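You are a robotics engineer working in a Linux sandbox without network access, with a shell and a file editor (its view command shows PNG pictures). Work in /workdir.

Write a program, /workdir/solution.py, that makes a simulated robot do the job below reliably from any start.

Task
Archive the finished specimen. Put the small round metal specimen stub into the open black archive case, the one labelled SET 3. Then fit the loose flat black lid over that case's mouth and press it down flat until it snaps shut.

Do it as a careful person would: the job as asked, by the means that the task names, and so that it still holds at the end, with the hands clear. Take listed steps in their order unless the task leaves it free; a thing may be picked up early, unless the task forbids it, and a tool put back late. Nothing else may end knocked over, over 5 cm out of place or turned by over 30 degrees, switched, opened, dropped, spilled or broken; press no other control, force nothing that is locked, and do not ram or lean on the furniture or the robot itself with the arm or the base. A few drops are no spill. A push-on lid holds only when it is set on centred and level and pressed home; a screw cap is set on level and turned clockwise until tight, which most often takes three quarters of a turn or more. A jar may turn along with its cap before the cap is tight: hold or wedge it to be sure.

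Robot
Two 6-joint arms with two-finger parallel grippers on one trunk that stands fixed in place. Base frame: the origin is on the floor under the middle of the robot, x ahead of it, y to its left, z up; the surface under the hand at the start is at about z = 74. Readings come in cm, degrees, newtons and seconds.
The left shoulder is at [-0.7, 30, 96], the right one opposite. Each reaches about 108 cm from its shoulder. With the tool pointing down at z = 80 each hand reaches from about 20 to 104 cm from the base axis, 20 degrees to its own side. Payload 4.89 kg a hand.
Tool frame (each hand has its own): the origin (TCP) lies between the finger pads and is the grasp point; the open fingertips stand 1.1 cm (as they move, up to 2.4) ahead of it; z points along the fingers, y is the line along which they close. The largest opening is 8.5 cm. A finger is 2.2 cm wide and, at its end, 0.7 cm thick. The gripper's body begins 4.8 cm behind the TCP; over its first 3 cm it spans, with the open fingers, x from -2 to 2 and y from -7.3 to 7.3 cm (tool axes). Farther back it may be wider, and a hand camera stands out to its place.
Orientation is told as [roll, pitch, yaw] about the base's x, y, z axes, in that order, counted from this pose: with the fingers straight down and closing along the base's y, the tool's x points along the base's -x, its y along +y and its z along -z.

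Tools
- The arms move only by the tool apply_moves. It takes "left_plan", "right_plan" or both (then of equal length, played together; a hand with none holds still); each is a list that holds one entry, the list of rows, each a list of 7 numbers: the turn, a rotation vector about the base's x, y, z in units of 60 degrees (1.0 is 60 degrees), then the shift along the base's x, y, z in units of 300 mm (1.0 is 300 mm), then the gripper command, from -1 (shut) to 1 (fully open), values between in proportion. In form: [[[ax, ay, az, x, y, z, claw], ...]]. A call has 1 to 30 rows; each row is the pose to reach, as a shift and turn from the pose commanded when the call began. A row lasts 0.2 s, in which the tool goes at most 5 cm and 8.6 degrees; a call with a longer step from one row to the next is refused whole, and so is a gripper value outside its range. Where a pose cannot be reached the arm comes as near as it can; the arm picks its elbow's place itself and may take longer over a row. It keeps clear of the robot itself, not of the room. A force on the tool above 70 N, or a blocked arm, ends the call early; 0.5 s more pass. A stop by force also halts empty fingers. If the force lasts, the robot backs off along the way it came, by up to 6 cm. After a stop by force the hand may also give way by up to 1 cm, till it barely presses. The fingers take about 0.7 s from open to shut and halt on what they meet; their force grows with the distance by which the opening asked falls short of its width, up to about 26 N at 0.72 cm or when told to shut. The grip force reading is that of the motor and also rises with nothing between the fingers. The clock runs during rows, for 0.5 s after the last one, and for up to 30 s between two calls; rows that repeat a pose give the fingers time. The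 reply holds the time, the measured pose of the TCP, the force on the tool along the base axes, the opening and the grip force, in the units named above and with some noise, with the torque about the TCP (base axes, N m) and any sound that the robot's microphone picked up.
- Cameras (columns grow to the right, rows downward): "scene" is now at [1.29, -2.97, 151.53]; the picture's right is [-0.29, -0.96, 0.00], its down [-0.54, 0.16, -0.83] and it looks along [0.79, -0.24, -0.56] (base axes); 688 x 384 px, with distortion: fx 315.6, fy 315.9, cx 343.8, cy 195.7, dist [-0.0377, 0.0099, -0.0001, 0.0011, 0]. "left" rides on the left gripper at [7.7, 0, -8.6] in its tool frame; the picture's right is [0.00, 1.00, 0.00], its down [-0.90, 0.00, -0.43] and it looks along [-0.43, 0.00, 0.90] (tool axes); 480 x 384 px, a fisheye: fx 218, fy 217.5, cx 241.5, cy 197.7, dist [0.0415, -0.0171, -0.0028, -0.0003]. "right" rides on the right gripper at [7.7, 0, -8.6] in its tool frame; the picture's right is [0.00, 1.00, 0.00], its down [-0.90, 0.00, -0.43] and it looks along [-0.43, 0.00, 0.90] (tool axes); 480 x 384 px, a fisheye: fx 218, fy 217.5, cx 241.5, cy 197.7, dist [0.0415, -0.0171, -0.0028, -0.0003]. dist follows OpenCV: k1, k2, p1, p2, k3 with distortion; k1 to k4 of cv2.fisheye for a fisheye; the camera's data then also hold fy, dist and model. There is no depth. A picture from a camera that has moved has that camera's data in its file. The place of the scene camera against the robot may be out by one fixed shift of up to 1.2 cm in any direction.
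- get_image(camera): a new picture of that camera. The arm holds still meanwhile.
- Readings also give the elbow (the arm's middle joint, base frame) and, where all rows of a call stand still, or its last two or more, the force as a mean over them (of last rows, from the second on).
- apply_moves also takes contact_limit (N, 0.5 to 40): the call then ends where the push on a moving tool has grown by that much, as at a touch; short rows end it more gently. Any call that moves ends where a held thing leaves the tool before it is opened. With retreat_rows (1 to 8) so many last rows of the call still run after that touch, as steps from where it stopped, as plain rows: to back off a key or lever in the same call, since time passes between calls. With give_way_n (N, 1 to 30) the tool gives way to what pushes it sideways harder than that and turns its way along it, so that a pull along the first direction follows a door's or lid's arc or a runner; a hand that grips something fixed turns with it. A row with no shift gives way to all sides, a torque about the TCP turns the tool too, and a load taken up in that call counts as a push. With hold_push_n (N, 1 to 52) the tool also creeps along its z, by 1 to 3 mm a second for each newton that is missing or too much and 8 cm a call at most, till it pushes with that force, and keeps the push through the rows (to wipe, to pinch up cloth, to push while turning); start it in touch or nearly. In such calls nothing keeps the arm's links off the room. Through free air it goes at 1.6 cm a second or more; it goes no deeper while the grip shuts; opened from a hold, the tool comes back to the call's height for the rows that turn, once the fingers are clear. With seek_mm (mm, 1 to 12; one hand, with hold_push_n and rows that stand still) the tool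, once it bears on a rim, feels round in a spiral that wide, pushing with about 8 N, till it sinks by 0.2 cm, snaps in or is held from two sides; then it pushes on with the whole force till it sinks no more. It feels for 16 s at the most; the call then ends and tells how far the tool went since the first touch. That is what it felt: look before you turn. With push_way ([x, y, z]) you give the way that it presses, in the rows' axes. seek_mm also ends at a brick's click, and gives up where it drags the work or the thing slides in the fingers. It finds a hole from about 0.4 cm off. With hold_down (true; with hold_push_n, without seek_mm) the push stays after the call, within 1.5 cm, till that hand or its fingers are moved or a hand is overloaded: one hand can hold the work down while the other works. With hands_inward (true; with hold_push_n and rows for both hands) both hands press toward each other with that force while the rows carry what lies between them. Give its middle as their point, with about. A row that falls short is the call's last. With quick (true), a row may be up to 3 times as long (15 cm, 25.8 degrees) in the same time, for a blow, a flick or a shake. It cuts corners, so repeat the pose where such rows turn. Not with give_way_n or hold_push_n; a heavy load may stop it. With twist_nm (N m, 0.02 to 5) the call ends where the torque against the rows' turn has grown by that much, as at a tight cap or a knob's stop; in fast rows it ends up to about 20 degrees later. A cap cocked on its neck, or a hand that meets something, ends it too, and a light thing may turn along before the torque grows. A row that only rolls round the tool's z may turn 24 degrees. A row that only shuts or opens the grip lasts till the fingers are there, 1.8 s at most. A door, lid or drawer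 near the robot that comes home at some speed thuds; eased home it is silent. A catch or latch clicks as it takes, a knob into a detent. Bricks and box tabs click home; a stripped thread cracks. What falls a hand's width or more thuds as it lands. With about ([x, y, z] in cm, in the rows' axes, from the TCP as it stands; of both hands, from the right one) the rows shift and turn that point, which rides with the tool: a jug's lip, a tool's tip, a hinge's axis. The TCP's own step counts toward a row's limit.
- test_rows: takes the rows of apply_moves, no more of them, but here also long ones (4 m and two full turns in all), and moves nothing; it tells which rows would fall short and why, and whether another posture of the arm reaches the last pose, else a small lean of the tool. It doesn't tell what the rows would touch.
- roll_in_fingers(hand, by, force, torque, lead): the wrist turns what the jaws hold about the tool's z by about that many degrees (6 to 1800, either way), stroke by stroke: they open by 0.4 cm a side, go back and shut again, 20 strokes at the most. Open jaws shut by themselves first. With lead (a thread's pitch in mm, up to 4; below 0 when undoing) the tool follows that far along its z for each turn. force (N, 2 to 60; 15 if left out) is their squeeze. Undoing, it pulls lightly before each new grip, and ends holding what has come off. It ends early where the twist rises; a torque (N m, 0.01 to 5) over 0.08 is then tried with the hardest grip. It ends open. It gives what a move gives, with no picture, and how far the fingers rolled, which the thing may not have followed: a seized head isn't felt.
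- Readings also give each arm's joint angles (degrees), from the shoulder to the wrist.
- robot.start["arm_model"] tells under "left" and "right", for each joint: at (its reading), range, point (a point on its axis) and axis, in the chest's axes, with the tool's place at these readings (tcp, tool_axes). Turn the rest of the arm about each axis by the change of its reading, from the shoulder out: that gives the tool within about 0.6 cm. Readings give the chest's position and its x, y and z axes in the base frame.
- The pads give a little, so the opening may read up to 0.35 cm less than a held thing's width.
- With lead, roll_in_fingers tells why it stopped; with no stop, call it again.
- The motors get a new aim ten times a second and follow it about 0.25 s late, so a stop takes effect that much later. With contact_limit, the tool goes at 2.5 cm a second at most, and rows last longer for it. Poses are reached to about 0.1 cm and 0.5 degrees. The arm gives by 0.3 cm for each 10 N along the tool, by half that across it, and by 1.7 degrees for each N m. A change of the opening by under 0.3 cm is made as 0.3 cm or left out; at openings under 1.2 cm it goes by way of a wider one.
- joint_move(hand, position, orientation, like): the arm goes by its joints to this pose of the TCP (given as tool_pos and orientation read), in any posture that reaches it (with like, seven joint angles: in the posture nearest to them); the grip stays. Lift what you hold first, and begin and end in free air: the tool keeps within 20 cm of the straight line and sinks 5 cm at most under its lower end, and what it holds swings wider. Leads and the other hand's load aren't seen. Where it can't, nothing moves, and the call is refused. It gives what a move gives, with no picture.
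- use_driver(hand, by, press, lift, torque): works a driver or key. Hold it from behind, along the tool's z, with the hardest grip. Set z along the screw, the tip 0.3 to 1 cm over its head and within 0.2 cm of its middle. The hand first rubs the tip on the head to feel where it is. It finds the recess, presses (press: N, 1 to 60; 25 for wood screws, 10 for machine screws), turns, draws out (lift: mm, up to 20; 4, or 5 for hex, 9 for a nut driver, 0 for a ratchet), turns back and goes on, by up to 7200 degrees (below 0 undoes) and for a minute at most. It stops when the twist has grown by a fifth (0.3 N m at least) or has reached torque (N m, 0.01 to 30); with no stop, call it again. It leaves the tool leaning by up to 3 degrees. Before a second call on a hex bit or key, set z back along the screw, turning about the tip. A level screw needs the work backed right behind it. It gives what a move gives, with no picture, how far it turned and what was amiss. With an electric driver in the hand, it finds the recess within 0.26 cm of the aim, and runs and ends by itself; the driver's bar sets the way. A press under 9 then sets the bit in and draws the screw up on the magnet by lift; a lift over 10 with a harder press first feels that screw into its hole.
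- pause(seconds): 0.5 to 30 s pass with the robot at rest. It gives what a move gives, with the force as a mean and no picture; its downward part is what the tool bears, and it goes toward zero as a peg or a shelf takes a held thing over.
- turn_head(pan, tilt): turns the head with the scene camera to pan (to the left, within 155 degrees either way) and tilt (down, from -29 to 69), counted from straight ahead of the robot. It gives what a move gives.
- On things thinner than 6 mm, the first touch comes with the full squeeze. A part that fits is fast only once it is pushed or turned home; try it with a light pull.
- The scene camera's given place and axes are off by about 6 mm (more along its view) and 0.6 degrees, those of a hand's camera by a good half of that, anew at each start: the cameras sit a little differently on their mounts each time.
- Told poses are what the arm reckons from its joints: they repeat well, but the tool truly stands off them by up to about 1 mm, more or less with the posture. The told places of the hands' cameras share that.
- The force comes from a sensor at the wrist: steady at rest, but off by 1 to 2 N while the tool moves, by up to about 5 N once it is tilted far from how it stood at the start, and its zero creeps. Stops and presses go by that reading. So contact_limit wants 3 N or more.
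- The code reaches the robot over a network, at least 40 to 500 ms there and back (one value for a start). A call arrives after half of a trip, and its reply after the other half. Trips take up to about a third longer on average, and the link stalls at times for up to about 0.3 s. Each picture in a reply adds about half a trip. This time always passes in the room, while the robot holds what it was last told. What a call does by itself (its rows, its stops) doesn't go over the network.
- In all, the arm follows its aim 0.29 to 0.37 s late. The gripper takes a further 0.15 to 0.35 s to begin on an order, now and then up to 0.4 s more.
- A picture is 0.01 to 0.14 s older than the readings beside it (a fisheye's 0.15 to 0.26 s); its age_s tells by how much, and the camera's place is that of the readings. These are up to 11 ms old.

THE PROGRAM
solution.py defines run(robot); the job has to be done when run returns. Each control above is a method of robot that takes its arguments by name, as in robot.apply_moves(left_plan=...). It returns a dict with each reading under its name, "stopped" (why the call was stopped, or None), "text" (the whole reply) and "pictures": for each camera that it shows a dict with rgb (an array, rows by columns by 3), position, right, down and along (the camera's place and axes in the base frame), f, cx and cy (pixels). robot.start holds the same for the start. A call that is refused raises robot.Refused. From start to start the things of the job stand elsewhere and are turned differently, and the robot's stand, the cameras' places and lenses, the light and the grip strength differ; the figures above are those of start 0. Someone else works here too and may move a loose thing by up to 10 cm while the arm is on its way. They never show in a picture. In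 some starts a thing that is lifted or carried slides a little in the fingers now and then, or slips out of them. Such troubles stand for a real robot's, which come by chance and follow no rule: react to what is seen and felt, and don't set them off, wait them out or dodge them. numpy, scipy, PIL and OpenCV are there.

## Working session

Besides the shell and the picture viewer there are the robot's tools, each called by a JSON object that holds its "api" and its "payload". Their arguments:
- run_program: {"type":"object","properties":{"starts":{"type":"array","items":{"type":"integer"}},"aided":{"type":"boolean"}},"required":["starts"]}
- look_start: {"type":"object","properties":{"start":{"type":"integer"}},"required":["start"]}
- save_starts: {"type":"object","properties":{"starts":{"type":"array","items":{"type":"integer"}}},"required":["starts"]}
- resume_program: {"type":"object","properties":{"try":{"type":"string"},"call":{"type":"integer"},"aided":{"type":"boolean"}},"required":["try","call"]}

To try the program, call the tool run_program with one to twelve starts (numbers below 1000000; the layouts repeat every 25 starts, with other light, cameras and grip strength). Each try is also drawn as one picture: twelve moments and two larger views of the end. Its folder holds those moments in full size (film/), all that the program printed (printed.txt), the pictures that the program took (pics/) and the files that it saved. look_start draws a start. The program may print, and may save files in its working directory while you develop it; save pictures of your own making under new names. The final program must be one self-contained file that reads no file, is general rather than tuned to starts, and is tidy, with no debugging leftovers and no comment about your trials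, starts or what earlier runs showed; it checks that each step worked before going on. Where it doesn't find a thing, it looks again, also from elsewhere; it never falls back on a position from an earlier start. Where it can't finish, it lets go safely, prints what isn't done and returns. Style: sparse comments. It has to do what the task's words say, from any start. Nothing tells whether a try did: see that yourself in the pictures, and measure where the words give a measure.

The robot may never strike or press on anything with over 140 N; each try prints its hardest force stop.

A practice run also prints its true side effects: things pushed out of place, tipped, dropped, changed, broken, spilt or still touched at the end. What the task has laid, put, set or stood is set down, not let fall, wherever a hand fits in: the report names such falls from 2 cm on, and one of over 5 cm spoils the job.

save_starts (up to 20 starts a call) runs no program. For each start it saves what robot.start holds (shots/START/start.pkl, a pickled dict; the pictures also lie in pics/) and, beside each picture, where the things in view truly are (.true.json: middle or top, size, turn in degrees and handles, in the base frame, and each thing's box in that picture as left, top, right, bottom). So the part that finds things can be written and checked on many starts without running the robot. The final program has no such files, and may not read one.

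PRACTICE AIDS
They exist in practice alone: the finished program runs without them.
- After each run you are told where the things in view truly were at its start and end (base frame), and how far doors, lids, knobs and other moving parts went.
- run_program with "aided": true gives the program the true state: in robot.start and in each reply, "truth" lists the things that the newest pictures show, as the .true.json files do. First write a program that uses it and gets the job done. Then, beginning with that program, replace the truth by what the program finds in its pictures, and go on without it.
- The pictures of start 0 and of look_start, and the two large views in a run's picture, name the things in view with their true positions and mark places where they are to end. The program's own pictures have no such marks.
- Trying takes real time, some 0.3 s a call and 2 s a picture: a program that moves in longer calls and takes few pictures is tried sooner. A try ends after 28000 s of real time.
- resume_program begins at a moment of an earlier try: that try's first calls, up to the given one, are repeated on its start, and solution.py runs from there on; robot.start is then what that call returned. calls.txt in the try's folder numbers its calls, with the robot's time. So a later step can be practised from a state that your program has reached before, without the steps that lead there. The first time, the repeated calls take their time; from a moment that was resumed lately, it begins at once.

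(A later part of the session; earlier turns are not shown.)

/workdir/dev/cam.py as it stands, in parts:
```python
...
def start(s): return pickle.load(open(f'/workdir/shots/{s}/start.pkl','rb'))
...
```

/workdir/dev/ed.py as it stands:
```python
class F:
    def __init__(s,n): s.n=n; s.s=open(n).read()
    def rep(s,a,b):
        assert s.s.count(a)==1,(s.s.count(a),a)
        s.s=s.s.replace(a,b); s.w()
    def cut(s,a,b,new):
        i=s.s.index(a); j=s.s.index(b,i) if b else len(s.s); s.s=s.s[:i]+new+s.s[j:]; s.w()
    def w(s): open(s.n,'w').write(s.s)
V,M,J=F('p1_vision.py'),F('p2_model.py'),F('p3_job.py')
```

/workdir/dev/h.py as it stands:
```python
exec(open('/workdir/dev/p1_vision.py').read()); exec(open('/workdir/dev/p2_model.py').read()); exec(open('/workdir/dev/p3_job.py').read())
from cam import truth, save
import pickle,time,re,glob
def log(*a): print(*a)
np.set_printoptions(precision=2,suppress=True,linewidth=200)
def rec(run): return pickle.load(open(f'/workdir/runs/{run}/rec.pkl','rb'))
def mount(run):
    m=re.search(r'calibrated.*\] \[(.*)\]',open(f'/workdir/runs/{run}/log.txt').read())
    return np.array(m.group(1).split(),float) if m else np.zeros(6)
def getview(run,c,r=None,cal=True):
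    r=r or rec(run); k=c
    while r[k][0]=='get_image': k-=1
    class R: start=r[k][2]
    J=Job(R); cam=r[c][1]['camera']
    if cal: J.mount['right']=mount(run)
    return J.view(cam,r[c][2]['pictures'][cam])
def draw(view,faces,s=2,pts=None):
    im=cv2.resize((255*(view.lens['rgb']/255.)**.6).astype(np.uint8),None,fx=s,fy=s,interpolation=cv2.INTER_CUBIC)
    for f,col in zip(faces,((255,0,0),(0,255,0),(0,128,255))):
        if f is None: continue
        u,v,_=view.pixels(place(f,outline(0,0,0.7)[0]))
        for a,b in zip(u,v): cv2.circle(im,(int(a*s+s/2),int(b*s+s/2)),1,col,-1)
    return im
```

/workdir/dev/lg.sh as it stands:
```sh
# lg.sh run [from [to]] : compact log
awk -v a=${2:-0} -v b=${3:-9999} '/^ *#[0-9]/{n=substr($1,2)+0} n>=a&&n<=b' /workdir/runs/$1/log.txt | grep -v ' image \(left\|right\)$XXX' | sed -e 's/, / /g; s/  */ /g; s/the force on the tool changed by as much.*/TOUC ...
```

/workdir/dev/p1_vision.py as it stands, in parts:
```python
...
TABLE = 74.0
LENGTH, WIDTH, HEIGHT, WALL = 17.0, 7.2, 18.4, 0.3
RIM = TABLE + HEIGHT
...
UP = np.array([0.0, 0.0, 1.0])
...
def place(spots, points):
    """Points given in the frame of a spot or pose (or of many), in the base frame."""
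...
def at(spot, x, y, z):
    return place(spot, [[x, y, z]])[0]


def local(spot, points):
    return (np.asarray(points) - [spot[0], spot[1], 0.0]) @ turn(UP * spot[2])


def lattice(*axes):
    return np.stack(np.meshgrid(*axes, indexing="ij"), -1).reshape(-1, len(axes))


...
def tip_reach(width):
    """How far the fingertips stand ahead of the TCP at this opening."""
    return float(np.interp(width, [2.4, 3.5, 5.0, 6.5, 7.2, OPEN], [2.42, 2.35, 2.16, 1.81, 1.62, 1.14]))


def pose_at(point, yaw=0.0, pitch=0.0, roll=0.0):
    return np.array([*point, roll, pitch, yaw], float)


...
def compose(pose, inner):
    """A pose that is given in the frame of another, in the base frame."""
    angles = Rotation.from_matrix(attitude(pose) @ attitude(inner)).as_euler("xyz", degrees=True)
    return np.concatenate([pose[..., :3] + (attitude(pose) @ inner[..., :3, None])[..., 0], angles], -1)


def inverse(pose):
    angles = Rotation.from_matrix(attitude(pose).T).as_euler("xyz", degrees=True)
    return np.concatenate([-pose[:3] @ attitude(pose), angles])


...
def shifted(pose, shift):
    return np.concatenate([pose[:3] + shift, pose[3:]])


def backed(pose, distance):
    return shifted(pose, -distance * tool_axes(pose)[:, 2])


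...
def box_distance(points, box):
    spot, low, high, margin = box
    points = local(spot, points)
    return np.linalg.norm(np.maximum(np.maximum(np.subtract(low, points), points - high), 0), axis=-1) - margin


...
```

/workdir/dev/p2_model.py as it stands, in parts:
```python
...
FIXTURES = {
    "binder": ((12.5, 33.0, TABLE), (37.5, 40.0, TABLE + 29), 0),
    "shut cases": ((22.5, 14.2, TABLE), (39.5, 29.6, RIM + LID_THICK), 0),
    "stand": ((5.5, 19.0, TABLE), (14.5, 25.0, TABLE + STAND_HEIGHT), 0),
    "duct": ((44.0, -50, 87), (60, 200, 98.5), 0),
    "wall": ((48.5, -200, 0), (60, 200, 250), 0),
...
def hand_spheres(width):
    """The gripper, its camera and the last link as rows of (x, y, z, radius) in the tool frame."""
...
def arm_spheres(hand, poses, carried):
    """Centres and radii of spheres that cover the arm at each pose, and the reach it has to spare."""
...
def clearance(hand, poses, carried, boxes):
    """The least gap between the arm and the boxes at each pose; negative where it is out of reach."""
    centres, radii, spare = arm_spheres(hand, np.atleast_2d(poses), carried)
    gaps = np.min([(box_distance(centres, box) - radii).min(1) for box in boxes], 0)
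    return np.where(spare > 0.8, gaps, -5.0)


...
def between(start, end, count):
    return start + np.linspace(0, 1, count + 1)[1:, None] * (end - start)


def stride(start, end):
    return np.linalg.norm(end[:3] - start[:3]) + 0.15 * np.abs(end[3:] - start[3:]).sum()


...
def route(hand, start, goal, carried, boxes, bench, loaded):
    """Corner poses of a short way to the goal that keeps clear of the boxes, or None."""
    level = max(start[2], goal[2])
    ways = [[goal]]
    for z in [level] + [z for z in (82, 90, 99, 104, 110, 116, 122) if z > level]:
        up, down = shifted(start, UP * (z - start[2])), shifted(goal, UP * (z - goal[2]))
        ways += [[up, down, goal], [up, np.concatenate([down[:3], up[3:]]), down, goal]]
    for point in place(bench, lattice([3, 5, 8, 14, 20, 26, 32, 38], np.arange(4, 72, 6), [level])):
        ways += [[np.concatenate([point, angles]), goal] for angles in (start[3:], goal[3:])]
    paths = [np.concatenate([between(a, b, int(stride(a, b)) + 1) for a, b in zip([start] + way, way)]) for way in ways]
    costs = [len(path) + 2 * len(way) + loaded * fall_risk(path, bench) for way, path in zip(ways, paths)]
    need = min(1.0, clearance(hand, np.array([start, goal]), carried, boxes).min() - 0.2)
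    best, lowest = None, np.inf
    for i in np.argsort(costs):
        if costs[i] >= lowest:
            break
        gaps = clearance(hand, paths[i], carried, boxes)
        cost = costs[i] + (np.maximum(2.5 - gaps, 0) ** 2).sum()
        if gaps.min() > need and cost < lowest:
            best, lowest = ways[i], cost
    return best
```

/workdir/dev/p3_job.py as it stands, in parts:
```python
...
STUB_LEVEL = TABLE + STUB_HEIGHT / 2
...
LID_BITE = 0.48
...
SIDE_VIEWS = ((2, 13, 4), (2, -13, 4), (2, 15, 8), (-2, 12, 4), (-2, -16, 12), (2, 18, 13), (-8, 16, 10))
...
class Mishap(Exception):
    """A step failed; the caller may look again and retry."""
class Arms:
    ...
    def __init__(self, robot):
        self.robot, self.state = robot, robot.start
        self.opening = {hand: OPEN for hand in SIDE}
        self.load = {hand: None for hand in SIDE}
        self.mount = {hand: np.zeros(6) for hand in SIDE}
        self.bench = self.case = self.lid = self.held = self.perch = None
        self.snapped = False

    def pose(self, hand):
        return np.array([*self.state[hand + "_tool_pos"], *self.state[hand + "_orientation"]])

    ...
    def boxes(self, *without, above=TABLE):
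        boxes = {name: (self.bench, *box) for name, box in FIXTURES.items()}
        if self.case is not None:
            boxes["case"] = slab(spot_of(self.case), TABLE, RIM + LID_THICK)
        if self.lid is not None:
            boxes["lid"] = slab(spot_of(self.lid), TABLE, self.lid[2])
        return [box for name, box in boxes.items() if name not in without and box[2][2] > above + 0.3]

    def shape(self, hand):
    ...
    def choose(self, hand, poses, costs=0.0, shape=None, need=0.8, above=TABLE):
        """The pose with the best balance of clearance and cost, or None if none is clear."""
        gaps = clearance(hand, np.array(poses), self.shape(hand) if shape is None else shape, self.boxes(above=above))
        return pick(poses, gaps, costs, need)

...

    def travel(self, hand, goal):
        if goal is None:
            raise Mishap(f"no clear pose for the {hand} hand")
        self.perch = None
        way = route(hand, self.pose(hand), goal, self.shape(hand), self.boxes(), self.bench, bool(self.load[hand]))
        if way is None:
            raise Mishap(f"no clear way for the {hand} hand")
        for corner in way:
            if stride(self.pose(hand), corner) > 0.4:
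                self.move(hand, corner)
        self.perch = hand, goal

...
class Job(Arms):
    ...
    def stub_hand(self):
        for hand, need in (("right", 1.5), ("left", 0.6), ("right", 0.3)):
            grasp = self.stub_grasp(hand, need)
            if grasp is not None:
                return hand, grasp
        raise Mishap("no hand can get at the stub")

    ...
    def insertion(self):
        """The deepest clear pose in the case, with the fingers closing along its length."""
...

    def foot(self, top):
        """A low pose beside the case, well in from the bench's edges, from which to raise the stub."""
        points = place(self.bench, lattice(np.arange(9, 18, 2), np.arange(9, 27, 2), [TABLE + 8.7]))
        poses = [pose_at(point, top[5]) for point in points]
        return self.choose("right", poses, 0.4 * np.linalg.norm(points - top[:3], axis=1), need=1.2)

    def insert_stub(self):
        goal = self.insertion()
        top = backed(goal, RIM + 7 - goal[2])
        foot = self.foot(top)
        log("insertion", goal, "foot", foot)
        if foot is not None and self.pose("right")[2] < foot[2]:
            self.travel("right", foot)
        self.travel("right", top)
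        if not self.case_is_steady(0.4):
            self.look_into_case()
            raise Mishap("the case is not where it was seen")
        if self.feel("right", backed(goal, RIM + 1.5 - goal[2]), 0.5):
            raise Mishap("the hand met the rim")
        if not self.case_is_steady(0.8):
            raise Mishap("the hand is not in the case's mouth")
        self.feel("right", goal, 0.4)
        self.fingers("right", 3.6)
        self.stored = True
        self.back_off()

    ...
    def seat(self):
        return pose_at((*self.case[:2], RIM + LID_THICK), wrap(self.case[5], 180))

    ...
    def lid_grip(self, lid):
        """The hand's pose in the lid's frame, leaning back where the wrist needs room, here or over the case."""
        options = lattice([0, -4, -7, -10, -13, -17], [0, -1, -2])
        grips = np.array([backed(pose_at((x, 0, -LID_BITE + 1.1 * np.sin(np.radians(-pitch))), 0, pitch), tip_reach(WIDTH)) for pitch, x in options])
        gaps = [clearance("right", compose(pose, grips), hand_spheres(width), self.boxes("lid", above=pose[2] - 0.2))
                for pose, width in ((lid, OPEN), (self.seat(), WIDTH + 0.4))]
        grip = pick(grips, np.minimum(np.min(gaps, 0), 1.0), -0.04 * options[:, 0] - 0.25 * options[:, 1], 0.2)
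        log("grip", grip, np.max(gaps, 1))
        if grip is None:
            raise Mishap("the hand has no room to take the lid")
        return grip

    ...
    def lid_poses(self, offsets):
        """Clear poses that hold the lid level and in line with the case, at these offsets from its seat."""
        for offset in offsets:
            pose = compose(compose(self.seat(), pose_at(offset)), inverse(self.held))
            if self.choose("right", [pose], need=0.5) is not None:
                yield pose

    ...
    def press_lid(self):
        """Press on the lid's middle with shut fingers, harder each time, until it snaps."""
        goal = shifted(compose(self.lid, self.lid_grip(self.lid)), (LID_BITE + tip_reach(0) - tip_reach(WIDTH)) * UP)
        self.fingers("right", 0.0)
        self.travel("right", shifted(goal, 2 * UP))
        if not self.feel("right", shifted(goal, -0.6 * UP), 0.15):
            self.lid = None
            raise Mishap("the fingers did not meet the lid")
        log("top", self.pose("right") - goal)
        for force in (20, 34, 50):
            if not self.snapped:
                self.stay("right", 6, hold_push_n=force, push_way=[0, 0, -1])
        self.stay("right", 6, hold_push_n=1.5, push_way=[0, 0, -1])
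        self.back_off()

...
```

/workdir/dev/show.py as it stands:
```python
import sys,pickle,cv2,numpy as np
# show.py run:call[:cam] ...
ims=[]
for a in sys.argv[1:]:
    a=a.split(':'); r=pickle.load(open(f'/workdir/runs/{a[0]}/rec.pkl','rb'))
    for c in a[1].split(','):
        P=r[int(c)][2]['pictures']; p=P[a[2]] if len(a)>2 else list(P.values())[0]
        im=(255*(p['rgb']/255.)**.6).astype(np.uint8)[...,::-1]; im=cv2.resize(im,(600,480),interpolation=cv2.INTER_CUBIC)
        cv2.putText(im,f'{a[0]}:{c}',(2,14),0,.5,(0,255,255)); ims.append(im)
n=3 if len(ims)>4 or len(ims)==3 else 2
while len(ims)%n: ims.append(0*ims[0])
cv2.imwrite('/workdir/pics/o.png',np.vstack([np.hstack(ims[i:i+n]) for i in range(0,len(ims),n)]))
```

```bash
cd /workdir/dev; cat > t18.py <<'EOF'
from h import *
L=pickle.load(open('layouts.pkl','rb'))
class R: start={'right_width':2.45,'left_width':8.5}
def why(J,pose,shape):
    c,r,sp=arm_spheres('right',pose[None],shape); out=[]
    for n,b in FIXTURES.items():
        if n=='shut cases': continue
        d=box_distance(c[0],(J.bench,*b))-r; i=d.argmin()
        if d[i]<2: out.append((n,round(d[i],2),int(i-len(shape)) if i>=len(shape) else shape[i].round(1).tolist()))
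    return out
bench,case,stub=L[5]; J=Job(R); J.bench,J.case=bench,case
for pitch,x,yaw in ((0,0,0),(-7,0,0),(-7,-2,0),(-13,-2,0),(-17,-2,0),(-7,-4,0),(0,-4,0),(0,-6,0),(-25,0,0),(0,0,180),(7,0,180)):
    g=backed(pose_at((x,0,-LID_BITE+1.1*np.sin(np.radians(abs(pitch)))),yaw,pitch),tip_reach(WIDTH))
    print(pitch,x,yaw,why(J,compose(J.seat(),g),hand_spheres(7.6)))
EOF
python3 t18.py; bash lg.sh 018_start5 60 90 | cut -c1-140 | tail -22
```

```text
0 0 0 [('chamber', np.float64(1.1), 24), ('post', np.float64(0.6), 24), ('cable', np.float64(-1.08), 25), ('cable arch', np.float64(-3.53), 26)]
-7 0 0 [('chamber', np.float64(0.48), 6), ('post', np.float64(-0.46), 24), ('cable', np.float64(-0.18), 26), ('cable arch', np.float64(-1.17), 27)]
-7 -2 0 [('chamber', np.float64(0.45), 6), ('post', np.float64(0.02), 24), ('cable', np.float64(1.17), 26), ('cable arch', np.float64(0.74), 27)]
-13 -2 0 [('chamber', np.float64(0.56), 6), ('post', np.float64(-0.17), 25), ('cable', np.float64(1.62), [0.0, -5.8, -8.6, 1.6])]
-17 -2 0 [('chamber', np.float64(0.86), 6), ('post', np.float64(0.29), 26), ('cable', np.float64(1.69), [0.0, -5.8, -8.6, 1.6])]
-7 -4 0 [('chamber', np.float64(0.65), 6), ('post', np.float64(0.52), 25), ('cable', np.float64(1.72), [0.0, -5.8, -8.6, 1.6])]
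0 -4 0 [('chamber', np.float64(0.52), 24), ('post', np.float64(0.74), 24), ('cable', np.float64(1.36), 26), ('cable arch', np.float64(-0.03), 27)]
0 -6 0 [('chamber', np.float64(0.59), 24), ('post', np.float64(1.38), 25), ('cable', np.float64(1.82), [0.0, -5.8, -8.6, 1.6]), ('cable arch', np.float64(1.8), 27)]
-25 0 0 [('chamber', np.float64(1.18), 6), ('post', np.float64(0.19), 26), ('cable', np.float64(1.62), [0.0, -5.8, -8.6, 1.6])]
0 0 180 [('chamber', np.float64(1.1), 24), ('post', np.float64(0.6), 24), ('cable', np.float64(-1.08), 25), ('cable arch', np.float64(-3.53), 26)]
7 0 180 [('chamber', np.float64(0.48), 6), ('post', np.float64(-0.46), 24), ('cable', np.float64(-0.18), 26), ('cable arch', np.float64(-1.17), 27)]
 #64 t146.0 r [56.81 -5.09 79.36] [0.0 -7.1 -0.1] w7.2 g34.7 F[-0.2 -0.1 -0.2] 
 #65 t147.4 r [56.87 -5.01 82.39] [0.0 -7.1 -0.1] w7.2 g35.0 F[0.3 0.2 -0.8] 
 #66 image right
in hand [ 2.03 0. -1.52 -0. 7. 0. ] [ 2.07 -0.02 -1.7 0.02 6.65 0.34]
 #67 t150.9 r [58.17 -11.19 98.22] [0.0 -7.0 -0.1] w7.2 g34.4 F[0.2 0.0 -0.9] 
 #68 t154.1 r [78.26 -13.68 98.28] [0.2 -7.3 -5.8] w7.2 g35.0 F[-0.6 0.3 -0.8] 
 #69 image right
side None
MISHAP the case was not seen beside the lid
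 #70 image right
side None
MISHAP the case was not seen beside the lid
 #71 image right
side None
MISHAP the case was not seen beside the lid
 #72 image right
side None
MISHAP the case was not seen beside the lid
 #73 image right
side None
MISHAP the case was not seen beside the lid
 #74 t161.0 r [61.29 -21.08 116.01] [-0.1 0.2 -0.1] w7.2 g34.3 F[-0.2 -0.3 -0.7] 
```

```bash
cd /workdir/dev; cat >> t18.py <<'EOF'
for s in (5,0,6,11,22,1,10):
    bench,case,stub=L[s]; J=Job(R); J.bench,J.case=bench,case; print(s)
    for x in ((0,-1,-2,-3,-4) if s==5 else (0,)):
        G=np.array([backed(pose_at((x,0,-LID_BITE+1.1*np.sin(np.radians(abs(p)))),0,p),tip_reach(WIDTH)) for p in range(0,-45,-4)])
        print('  x',x,clearance('right',compose(J.seat(),G),hand_spheres(7.6),J.boxes(above=92.8)).round(1))
EOF
python3 t18.py | tail -18; python3 show.py 022_start5:70 >/dev/null; ls ../runs/022_start5/film | head -20
```

```text
5
  x 0 [-3.5 -2.3 -0.8 -0.7 -1.  -0.6 -0.1  0.7  1.6  1.9  2.1  2.4]
  x -1 [-2.6 -1.4 -0.4 -0.6 -0.4 -0.1  0.7  1.4  1.9  2.2  2.5  2.8]
  x -2 [-1.7 -0.4  0.1 -0.2  0.3  0.6  1.5  2.   2.2  2.5  2.9  3.2]
  x -3 [-0.9  0.4  0.2  0.3  0.8  1.3  1.8  2.2  2.6  3.   3.4  3.8]
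  x -4 [-0.   0.6  0.5  0.9  1.4  1.7  2.1  2.5  3.   3.5  4.   4.3]
0
  x 0 [-0.9 -0.2  0.5  1.4  2.7  3.7  4.9  5.4  6.   6.6  7.2  7.7]
6
  x 0 [-0.8  0.   0.8  1.8  3.1  4.1  5.2  5.7  6.2  6.9  7.6  7.9]
11
  x 0 [-0.8 -0.1  0.6  1.6  2.9  3.9  5.1  5.5  6.1  6.8  7.4  7.8]
22
  x 0 [-0.1  0.8  1.5  2.7  4.   5.   5.8  6.3  6.9  7.6  7.9  8.2]
1
  x 0 [0.9 2.4 2.7 3.2 3.6 4.3 4.7 5.1 5.4 5.6 5.9 6.2]
10
  x 0 [0.9 1.1 1.5 1.9 2.5 3.2 3.9 4.5 4.9 5.3 5.6 6. ]
00_0s.png
01_12s.png
02_38s.png
03_54s.png
04_73s.png
05_94s.png
06_121s.png
07_144s.png
08_170s.png
09_202s.png
10_255s.png
11_291s.png
```

```bash
cd /workdir/dev; python3 - <<'EOF'
from ed import *
M.rep('''    for point in place(bench, lattice([3, 5,''','''    ways += [[np.concatenate([point, [level], goal[3:]]), goal] for point in between(start[:2], goal[:2], 5)[:-1]]
    for point in place(bench, lattice([3, 5,''')
J.cut('    def foot(self','        self.travel("right", top)','''    def carry_low(self, top):
        """Carry the stub low to the foot of the case, well in from the bench's edges, if there is such a way."""
        points = place(self.bench, lattice(np.arange(9, 18, 2), np.arange(9, 27, 2), [TABLE + 8.7]))
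        poses = np.array([pose_at(point, yaw) for point in points for yaw in (top[5], 0)])
        gaps = clearance("right", poses, self.shape("right"), self.boxes())
        costs = 0.4 * np.array([stride(pose, top) for pose in poses]) - np.minimum(gaps, 2.5)
        for pose in [poses[i] for i in np.argsort(costs) if gaps[i] > 1.2][:12:2]:
            way = self.plan("right", pose)
            if way is not None and max(corner[2] for corner in way) < pose[2] + 1:
                return self.travel("right", pose)

    def insert_stub(self):
        goal = self.insertion()
        top = backed(goal, RIM + 7 - goal[2])
        log("insertion", goal)
        self.carry_low(top)
''')
J.rep('''    def travel(self, hand, goal):''','''    def plan(self, hand, goal):
        return route(hand, self.pose(hand), goal, self.shape(hand), self.boxes(), self.bench, bool(self.load[hand]))

    def travel(self, hand, goal):''')
J.rep('''        self.perch = None
        way = route(hand, self.pose(hand), goal, self.shape(hand), self.boxes(), self.bench, bool(self.load[hand]))
''','''        self.perch, way = None, self.plan(hand, goal)
''')
J.rep('lattice([0, -4, -7, -10, -13, -17], [0, -1, -2])','lattice(np.arange(0, -37, -4), [0, -1, -2])')
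J.rep('np.minimum(np.min(gaps, 0), 1.0), -0.04 * options[:, 0] - 0.25 * options[:, 1], 0.2)','np.minimum(np.min(gaps, 0), 1.3), -0.02 * options[:, 0] - 0.35 * options[:, 1], 0.3)')
J.rep('''        goal = shifted(compose(self.lid, self.lid_grip(self.lid)), (LID_BITE + tip_reach(0) - tip_reach(WIDTH)) * UP)
        self.fingers("right", 0.0)
        self.travel("right", shifted(goal, 2 * UP))
        if not self.feel("right", shifted(goal, -0.6 * UP), 0.15):
            self.lid = None
            raise Mishap("the fingers did not meet the lid")
        log("top", self.pose("right") - goal)
''','''        options = lattice([0, -1, -2, -3], [0, -3, -6, -9], [0, -3, -6])
        poses = [backed(compose(self.lid, pose_at((x, 0, 2), 0, pitch, roll)), tip_reach(0)) for x, pitch, roll in options]
        self.fingers("right", 0.0)
        self.travel("right", self.choose("right", poses, np.abs(options) @ [0.5, 0.15, 0.25], above=self.lid[2]))
        if not self.feel("right", shifted(self.pose("right"), -2.6 * UP), 0.15):
            self.lid = None
            raise Mishap("the fingers did not meet the lid")
''')
EOF
cat > t17.py <<'EOF'
from h import *
L=pickle.load(open('layouts.pkl','rb'))
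class R: start={'right_width':2.45,'left_width':8.5}
log=lambda *a:None
class T(Job):
    def pose(s,h): return s.p
    def move(s,h,g): s.p=g; print('(%.0f,%.0f,%.0f|%.0f,%.0f,%.0f)'%(*local(s.bench,g[:3]),*g[3:]),end='')
    def fingers(s,h,w): s.state={'right_width':w}
    def feel(s,*a): return True
    def stay(s,*a,**k): pass
    def back_off(s): pass
for s,(bench,case,stub) in L.items():
    J=T(R); J.bench,J.case=bench,case; J.lid=pose_at(at(bench,10,22,78.1)); J.stub=at(bench,8,45,STUB_LEVEL); print(s,end=' ')
    hand,g=J.stub_hand(); J.load['right']='stub'; J.state={'right_width':2.45}; J.p=shifted(g,1.5*UP)
    goal=J.insertion(); top=backed(goal,RIM+7-goal[2]); t=time.time()
    J.carry_low(top); J.travel('right',top); print(' %.1fs'%(time.time()-t),end=' LID ')
    grip=J.lid_grip(J.lid); J.p=shifted(compose(J.lid,grip),(RIM+4.6-78.1)*UP); J.held=inverse(grip); J.load['right']='lid'; J.state={'right_width':7.2}; J.lid=None
    J.travel('right',next(J.lid_poses(SIDE_VIEWS))); J.travel('right',next(J.lid_poses([(0,0,3),(-1,0,3),(-3,0,3)])))
    J.load['right']=None; J.lid=J.seat(); print(end=' P '); J.press_lid(); print()
EOF
python3 t17.py
```

```text
0 (8,28,83|0,-20,0)(13,11,83|0,0,-90)(19,11,99|12,-12,-90)(29,11,99|12,-12,-90) 0.3s LID grip [ -0.34   0.     1.33   0.   -12.     0.  ] [7.3 7.6]
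(33,23,98|0,-12,0)(31,10,97|0,-12,0) P (30,10,97|0,-9,0)
1 (8,28,83|0,-20,0)(11,9,83|0,0,84)(18,8,99|-8,4,84)(28,6,99|-8,4,84) 0.3s LID grip [-0.11  0.    1.21  0.   -4.    0.  ] [7.3  6.74]
(32,18,98|0,-4,-6)(29,6,97|0,-4,-6) P 
2 (8,28,83|0,-20,0)(11,17,83|0,0,81)(20,16,99|0,0,81)(24,7,99|0,0,81) 0.2s LID grip [0.   0.   1.14 0.   0.   0.  ] [ 7.3  11.08]
(28,19,98|0,0,-9)(24,7,97|0,0,-9) P 
3 (8,28,83|0,-20,0)(9,19,83|0,0,-57)(8,10,99|0,0,-57)(10,5,99|0,0,-57) 0.2s LID grip [0.   0.   1.14 0.   0.   0.  ] [ 2.84 13.53]
(5,17,98|0,0,33)(10,5,97|0,0,33) P 
4 (8,28,83|0,-20,0)(13,15,83|0,0,-66)(18,9,99|4,0,-66)(22,5,99|4,0,-66) 0.2s LID grip [0.   0.   1.14 0.   0.   0.  ] [7.3  3.65]
(19,18,98|0,0,24)(22,5,97|0,0,24) P 
5 (8,28,83|0,-20,0)(15,9,83|0,0,-96)(21,7,99|12,-8,-96)(30,4,99|12,-8,-96) 0.3s LID grip [ -0.86   0.     1.48   0.   -32.     0.  ] [7.3  2.52]
(36,18,102|-0,-32,-6)(32,10,102|-0,-32,-6)(33,3,97|-0,-32,-6) P (31,3,97|-3,-9,-6)
6 (8,28,83|0,-20,0)(13,9,83|0,0,-90)(19,9,99|12,8,-90)(29,9,99|12,8,-90) 0.3s LID grip [ -0.34   0.     1.33   0.   -12.     0.  ] [7.3  7.75]
(33,23,98|0,-12,0)(31,10,97|0,-12,0) P (30,10,97|0,-9,0)
7 (8,28,83|0,-20,0)(11,19,83|0,0,61)(14,16,99|0,0,61)(18,5,99|0,0,61) 0.2s LID grip [0.   0.   1.14 0.   0.   0.  ] [ 6.4  15.61]
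(26,15,98|0,0,-29)(18,5,97|0,0,-29) P 
8 (8,28,83|0,-20,0)(13,15,83|0,0,-79)(18,8,99|0,0,-79)(22,3,99|0,0,-79) 0.3s LID grip [0.   0.   1.14 0.   0.   0.  ] [7.3  8.14]
(21,16,98|0,0,11)(22,3,97|0,0,11) P 
9 (8,28,83|0,-20,0)(9,17,83|0,0,68)(20,10,99|0,0,68)(18,4,99|0,0,68) 0.2s LID grip [0.   0.   1.14 0.   0.   0.  ] [ 7.11 14.42]
(25,16,98|0,0,-22)(18,4,97|0,0,-22) P 
10 (8,28,83|0,-20,0)(11,11,83|0,0,-92)(20,10,99|12,0,-92)(24,2,99|12,0,-92) 0.3s LID grip [-0.23  0.    1.28  0.   -8.    0.  ] [7.3  6.87]
(28,15,98|0,-8,-2)(25,2,97|0,-8,-2) P (25,3,97|-3,0,-2)
11 (8,28,83|0,-20,0)(13,11,83|0,0,-90)(19,11,99|12,-12,-90)(29,11,99|12,-12,-90) 0.3s LID grip [ -0.34   0.     1.33   0.   -12.     0.  ] [7.3  7.68]
(33,23,98|0,-12,0)(31,10,97|0,-12,0) P (30,10,97|0,-9,0)
12 (8,28,83|0,-20,0)(13,17,83|0,0,-95)(14,10,99|0,0,-95)(14,5,99|0,0,-95) 0.3s LID grip [0.   0.   1.14 0.   0.   0.  ] [ 4.58 16.15]
(17,18,98|0,0,-5)(14,5,97|0,0,-5) P 
13 (8,28,83|0,-20,0)(9,19,83|0,0,-106)(10,12,99|0,0,-106)(10,7,99|0,0,-106) 0.2s LID grip [0.   0.   1.14 0.   0.   0.  ] [ 2.84 18.38]
(16,19,98|0,0,-16)(10,7,97|0,0,-16) P 
14 (8,28,83|0,-20,0)(11,15,83|0,0,83)(16,11,99|-4,0,83)(24,5,99|-4,0,83) 0.3s LID grip [0.   0.   1.14 0.   0.   0.  ] [7.3  8.92]
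(28,17,98|0,0,-7)(25,5,97|0,0,-7) P 
15 (8,28,83|0,-20,0)(9,17,83|0,0,-80)(8,10,99|0,0,-80)(7,4,99|0,0,-80) 0.2s LID grip [0.   0.   1.14 0.   0.   0.  ] [ 2.84 16.9 ]
(7,18,98|0,0,10)(7,4,97|0,0,10) P 
16 (8,28,83|0,-20,0)(13,21,83|0,0,0)(12,19,99|0,0,-116)(10,9,99|0,0,-116) 0.9s LID grip [0.   0.   1.14 0.   0.   0.  ] [ 0.75 16.09]
(18,20,98|0,0,-26)(10,9,97|0,0,-26) P 
17 (8,34,83|0,-20,0)(9,15,83|0,0,92)(12,14,99|0,0,92)(22,8,99|0,0,92) 0.2s LID grip [0.   0.   1.14 0.   0.   0.  ] [ 7.3  10.77]
(23,21,98|0,0,2)(22,8,97|0,0,2) P 
18 (8,28,83|0,-20,0)(11,19,83|0,0,61)(12,16,99|0,0,61)(18,6,99|0,0,61) 0.2s LID grip [0.   0.   1.14 0.   0.   0.  ] [ 5.75 15.38]
(26,16,98|0,0,-29)(18,6,97|0,0,-29) P 
19 (8,28,83|0,-20,0)(9,21,83|0,0,-77)(8,14,99|0,0,-77)(8,8,99|0,0,-77) 0.1s LID grip [0.   0.   1.14 0.   0.   0.  ] [ 1.92 19.69]
(7,22,98|0,0,13)(8,8,97|0,0,13) P 
20 (8,28,83|0,-20,0)(15,21,83|0,0,-50)(8,16,99|0,0,-50)(9,7,99|0,0,-50) 0.3s LID grip [-0.23  0.    1.28  0.   -8.    0.  ] [ 2.22 11.4 ]
(8,21,98|0,-8,40)(2,18,98|0,-8,40)(9,7,97|0,-8,40) P (9,7,97|0,0,40)
21 (8,28,83|0,-20,0)(9,21,83|0,0,83)(15,11,99|0,0,83)(19,5,99|0,0,83) 0.2s LID grip [0.   0.   1.14 0.   0.   0.  ] [ 7.3  12.26]
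(23,17,98|0,0,-7)(19,5,97|0,0,-7) P 
22 (8,28,83|0,-20,0)(13,9,83|0,0,-90)(19,9,99|12,8,-90)(29,8,99|12,8,-90) 0.3s LID grip [-0.23  0.    1.28  0.   -8.    0.  ] [7.3  8.16]
(33,23,98|0,-8,0)(31,10,97|0,-8,0) P 
23 (8,28,83|0,-20,0)(11,21,83|0,0,-17)(8,16,99|0,0,-17)(14,6,99|0,0,-17) 0.1s LID grip [0.   0.   1.14 0.   0.   0.  ] [5.17 5.5 ]
(8,16,98|0,0,73)(2,12,98|0,0,73)(14,6,97|0,0,73) P 
24 (8,28,83|0,-20,0)(9,21,83|0,0,-57)(10,16,99|0,0,-57)(12,9,99|0,0,-57) 0.1s LID grip [0.   0.   1.14 0.   0.   0.  ] [ 3.5  12.43]
(6,21,98|0,0,33)(12,9,97|0,0,33) P 
```

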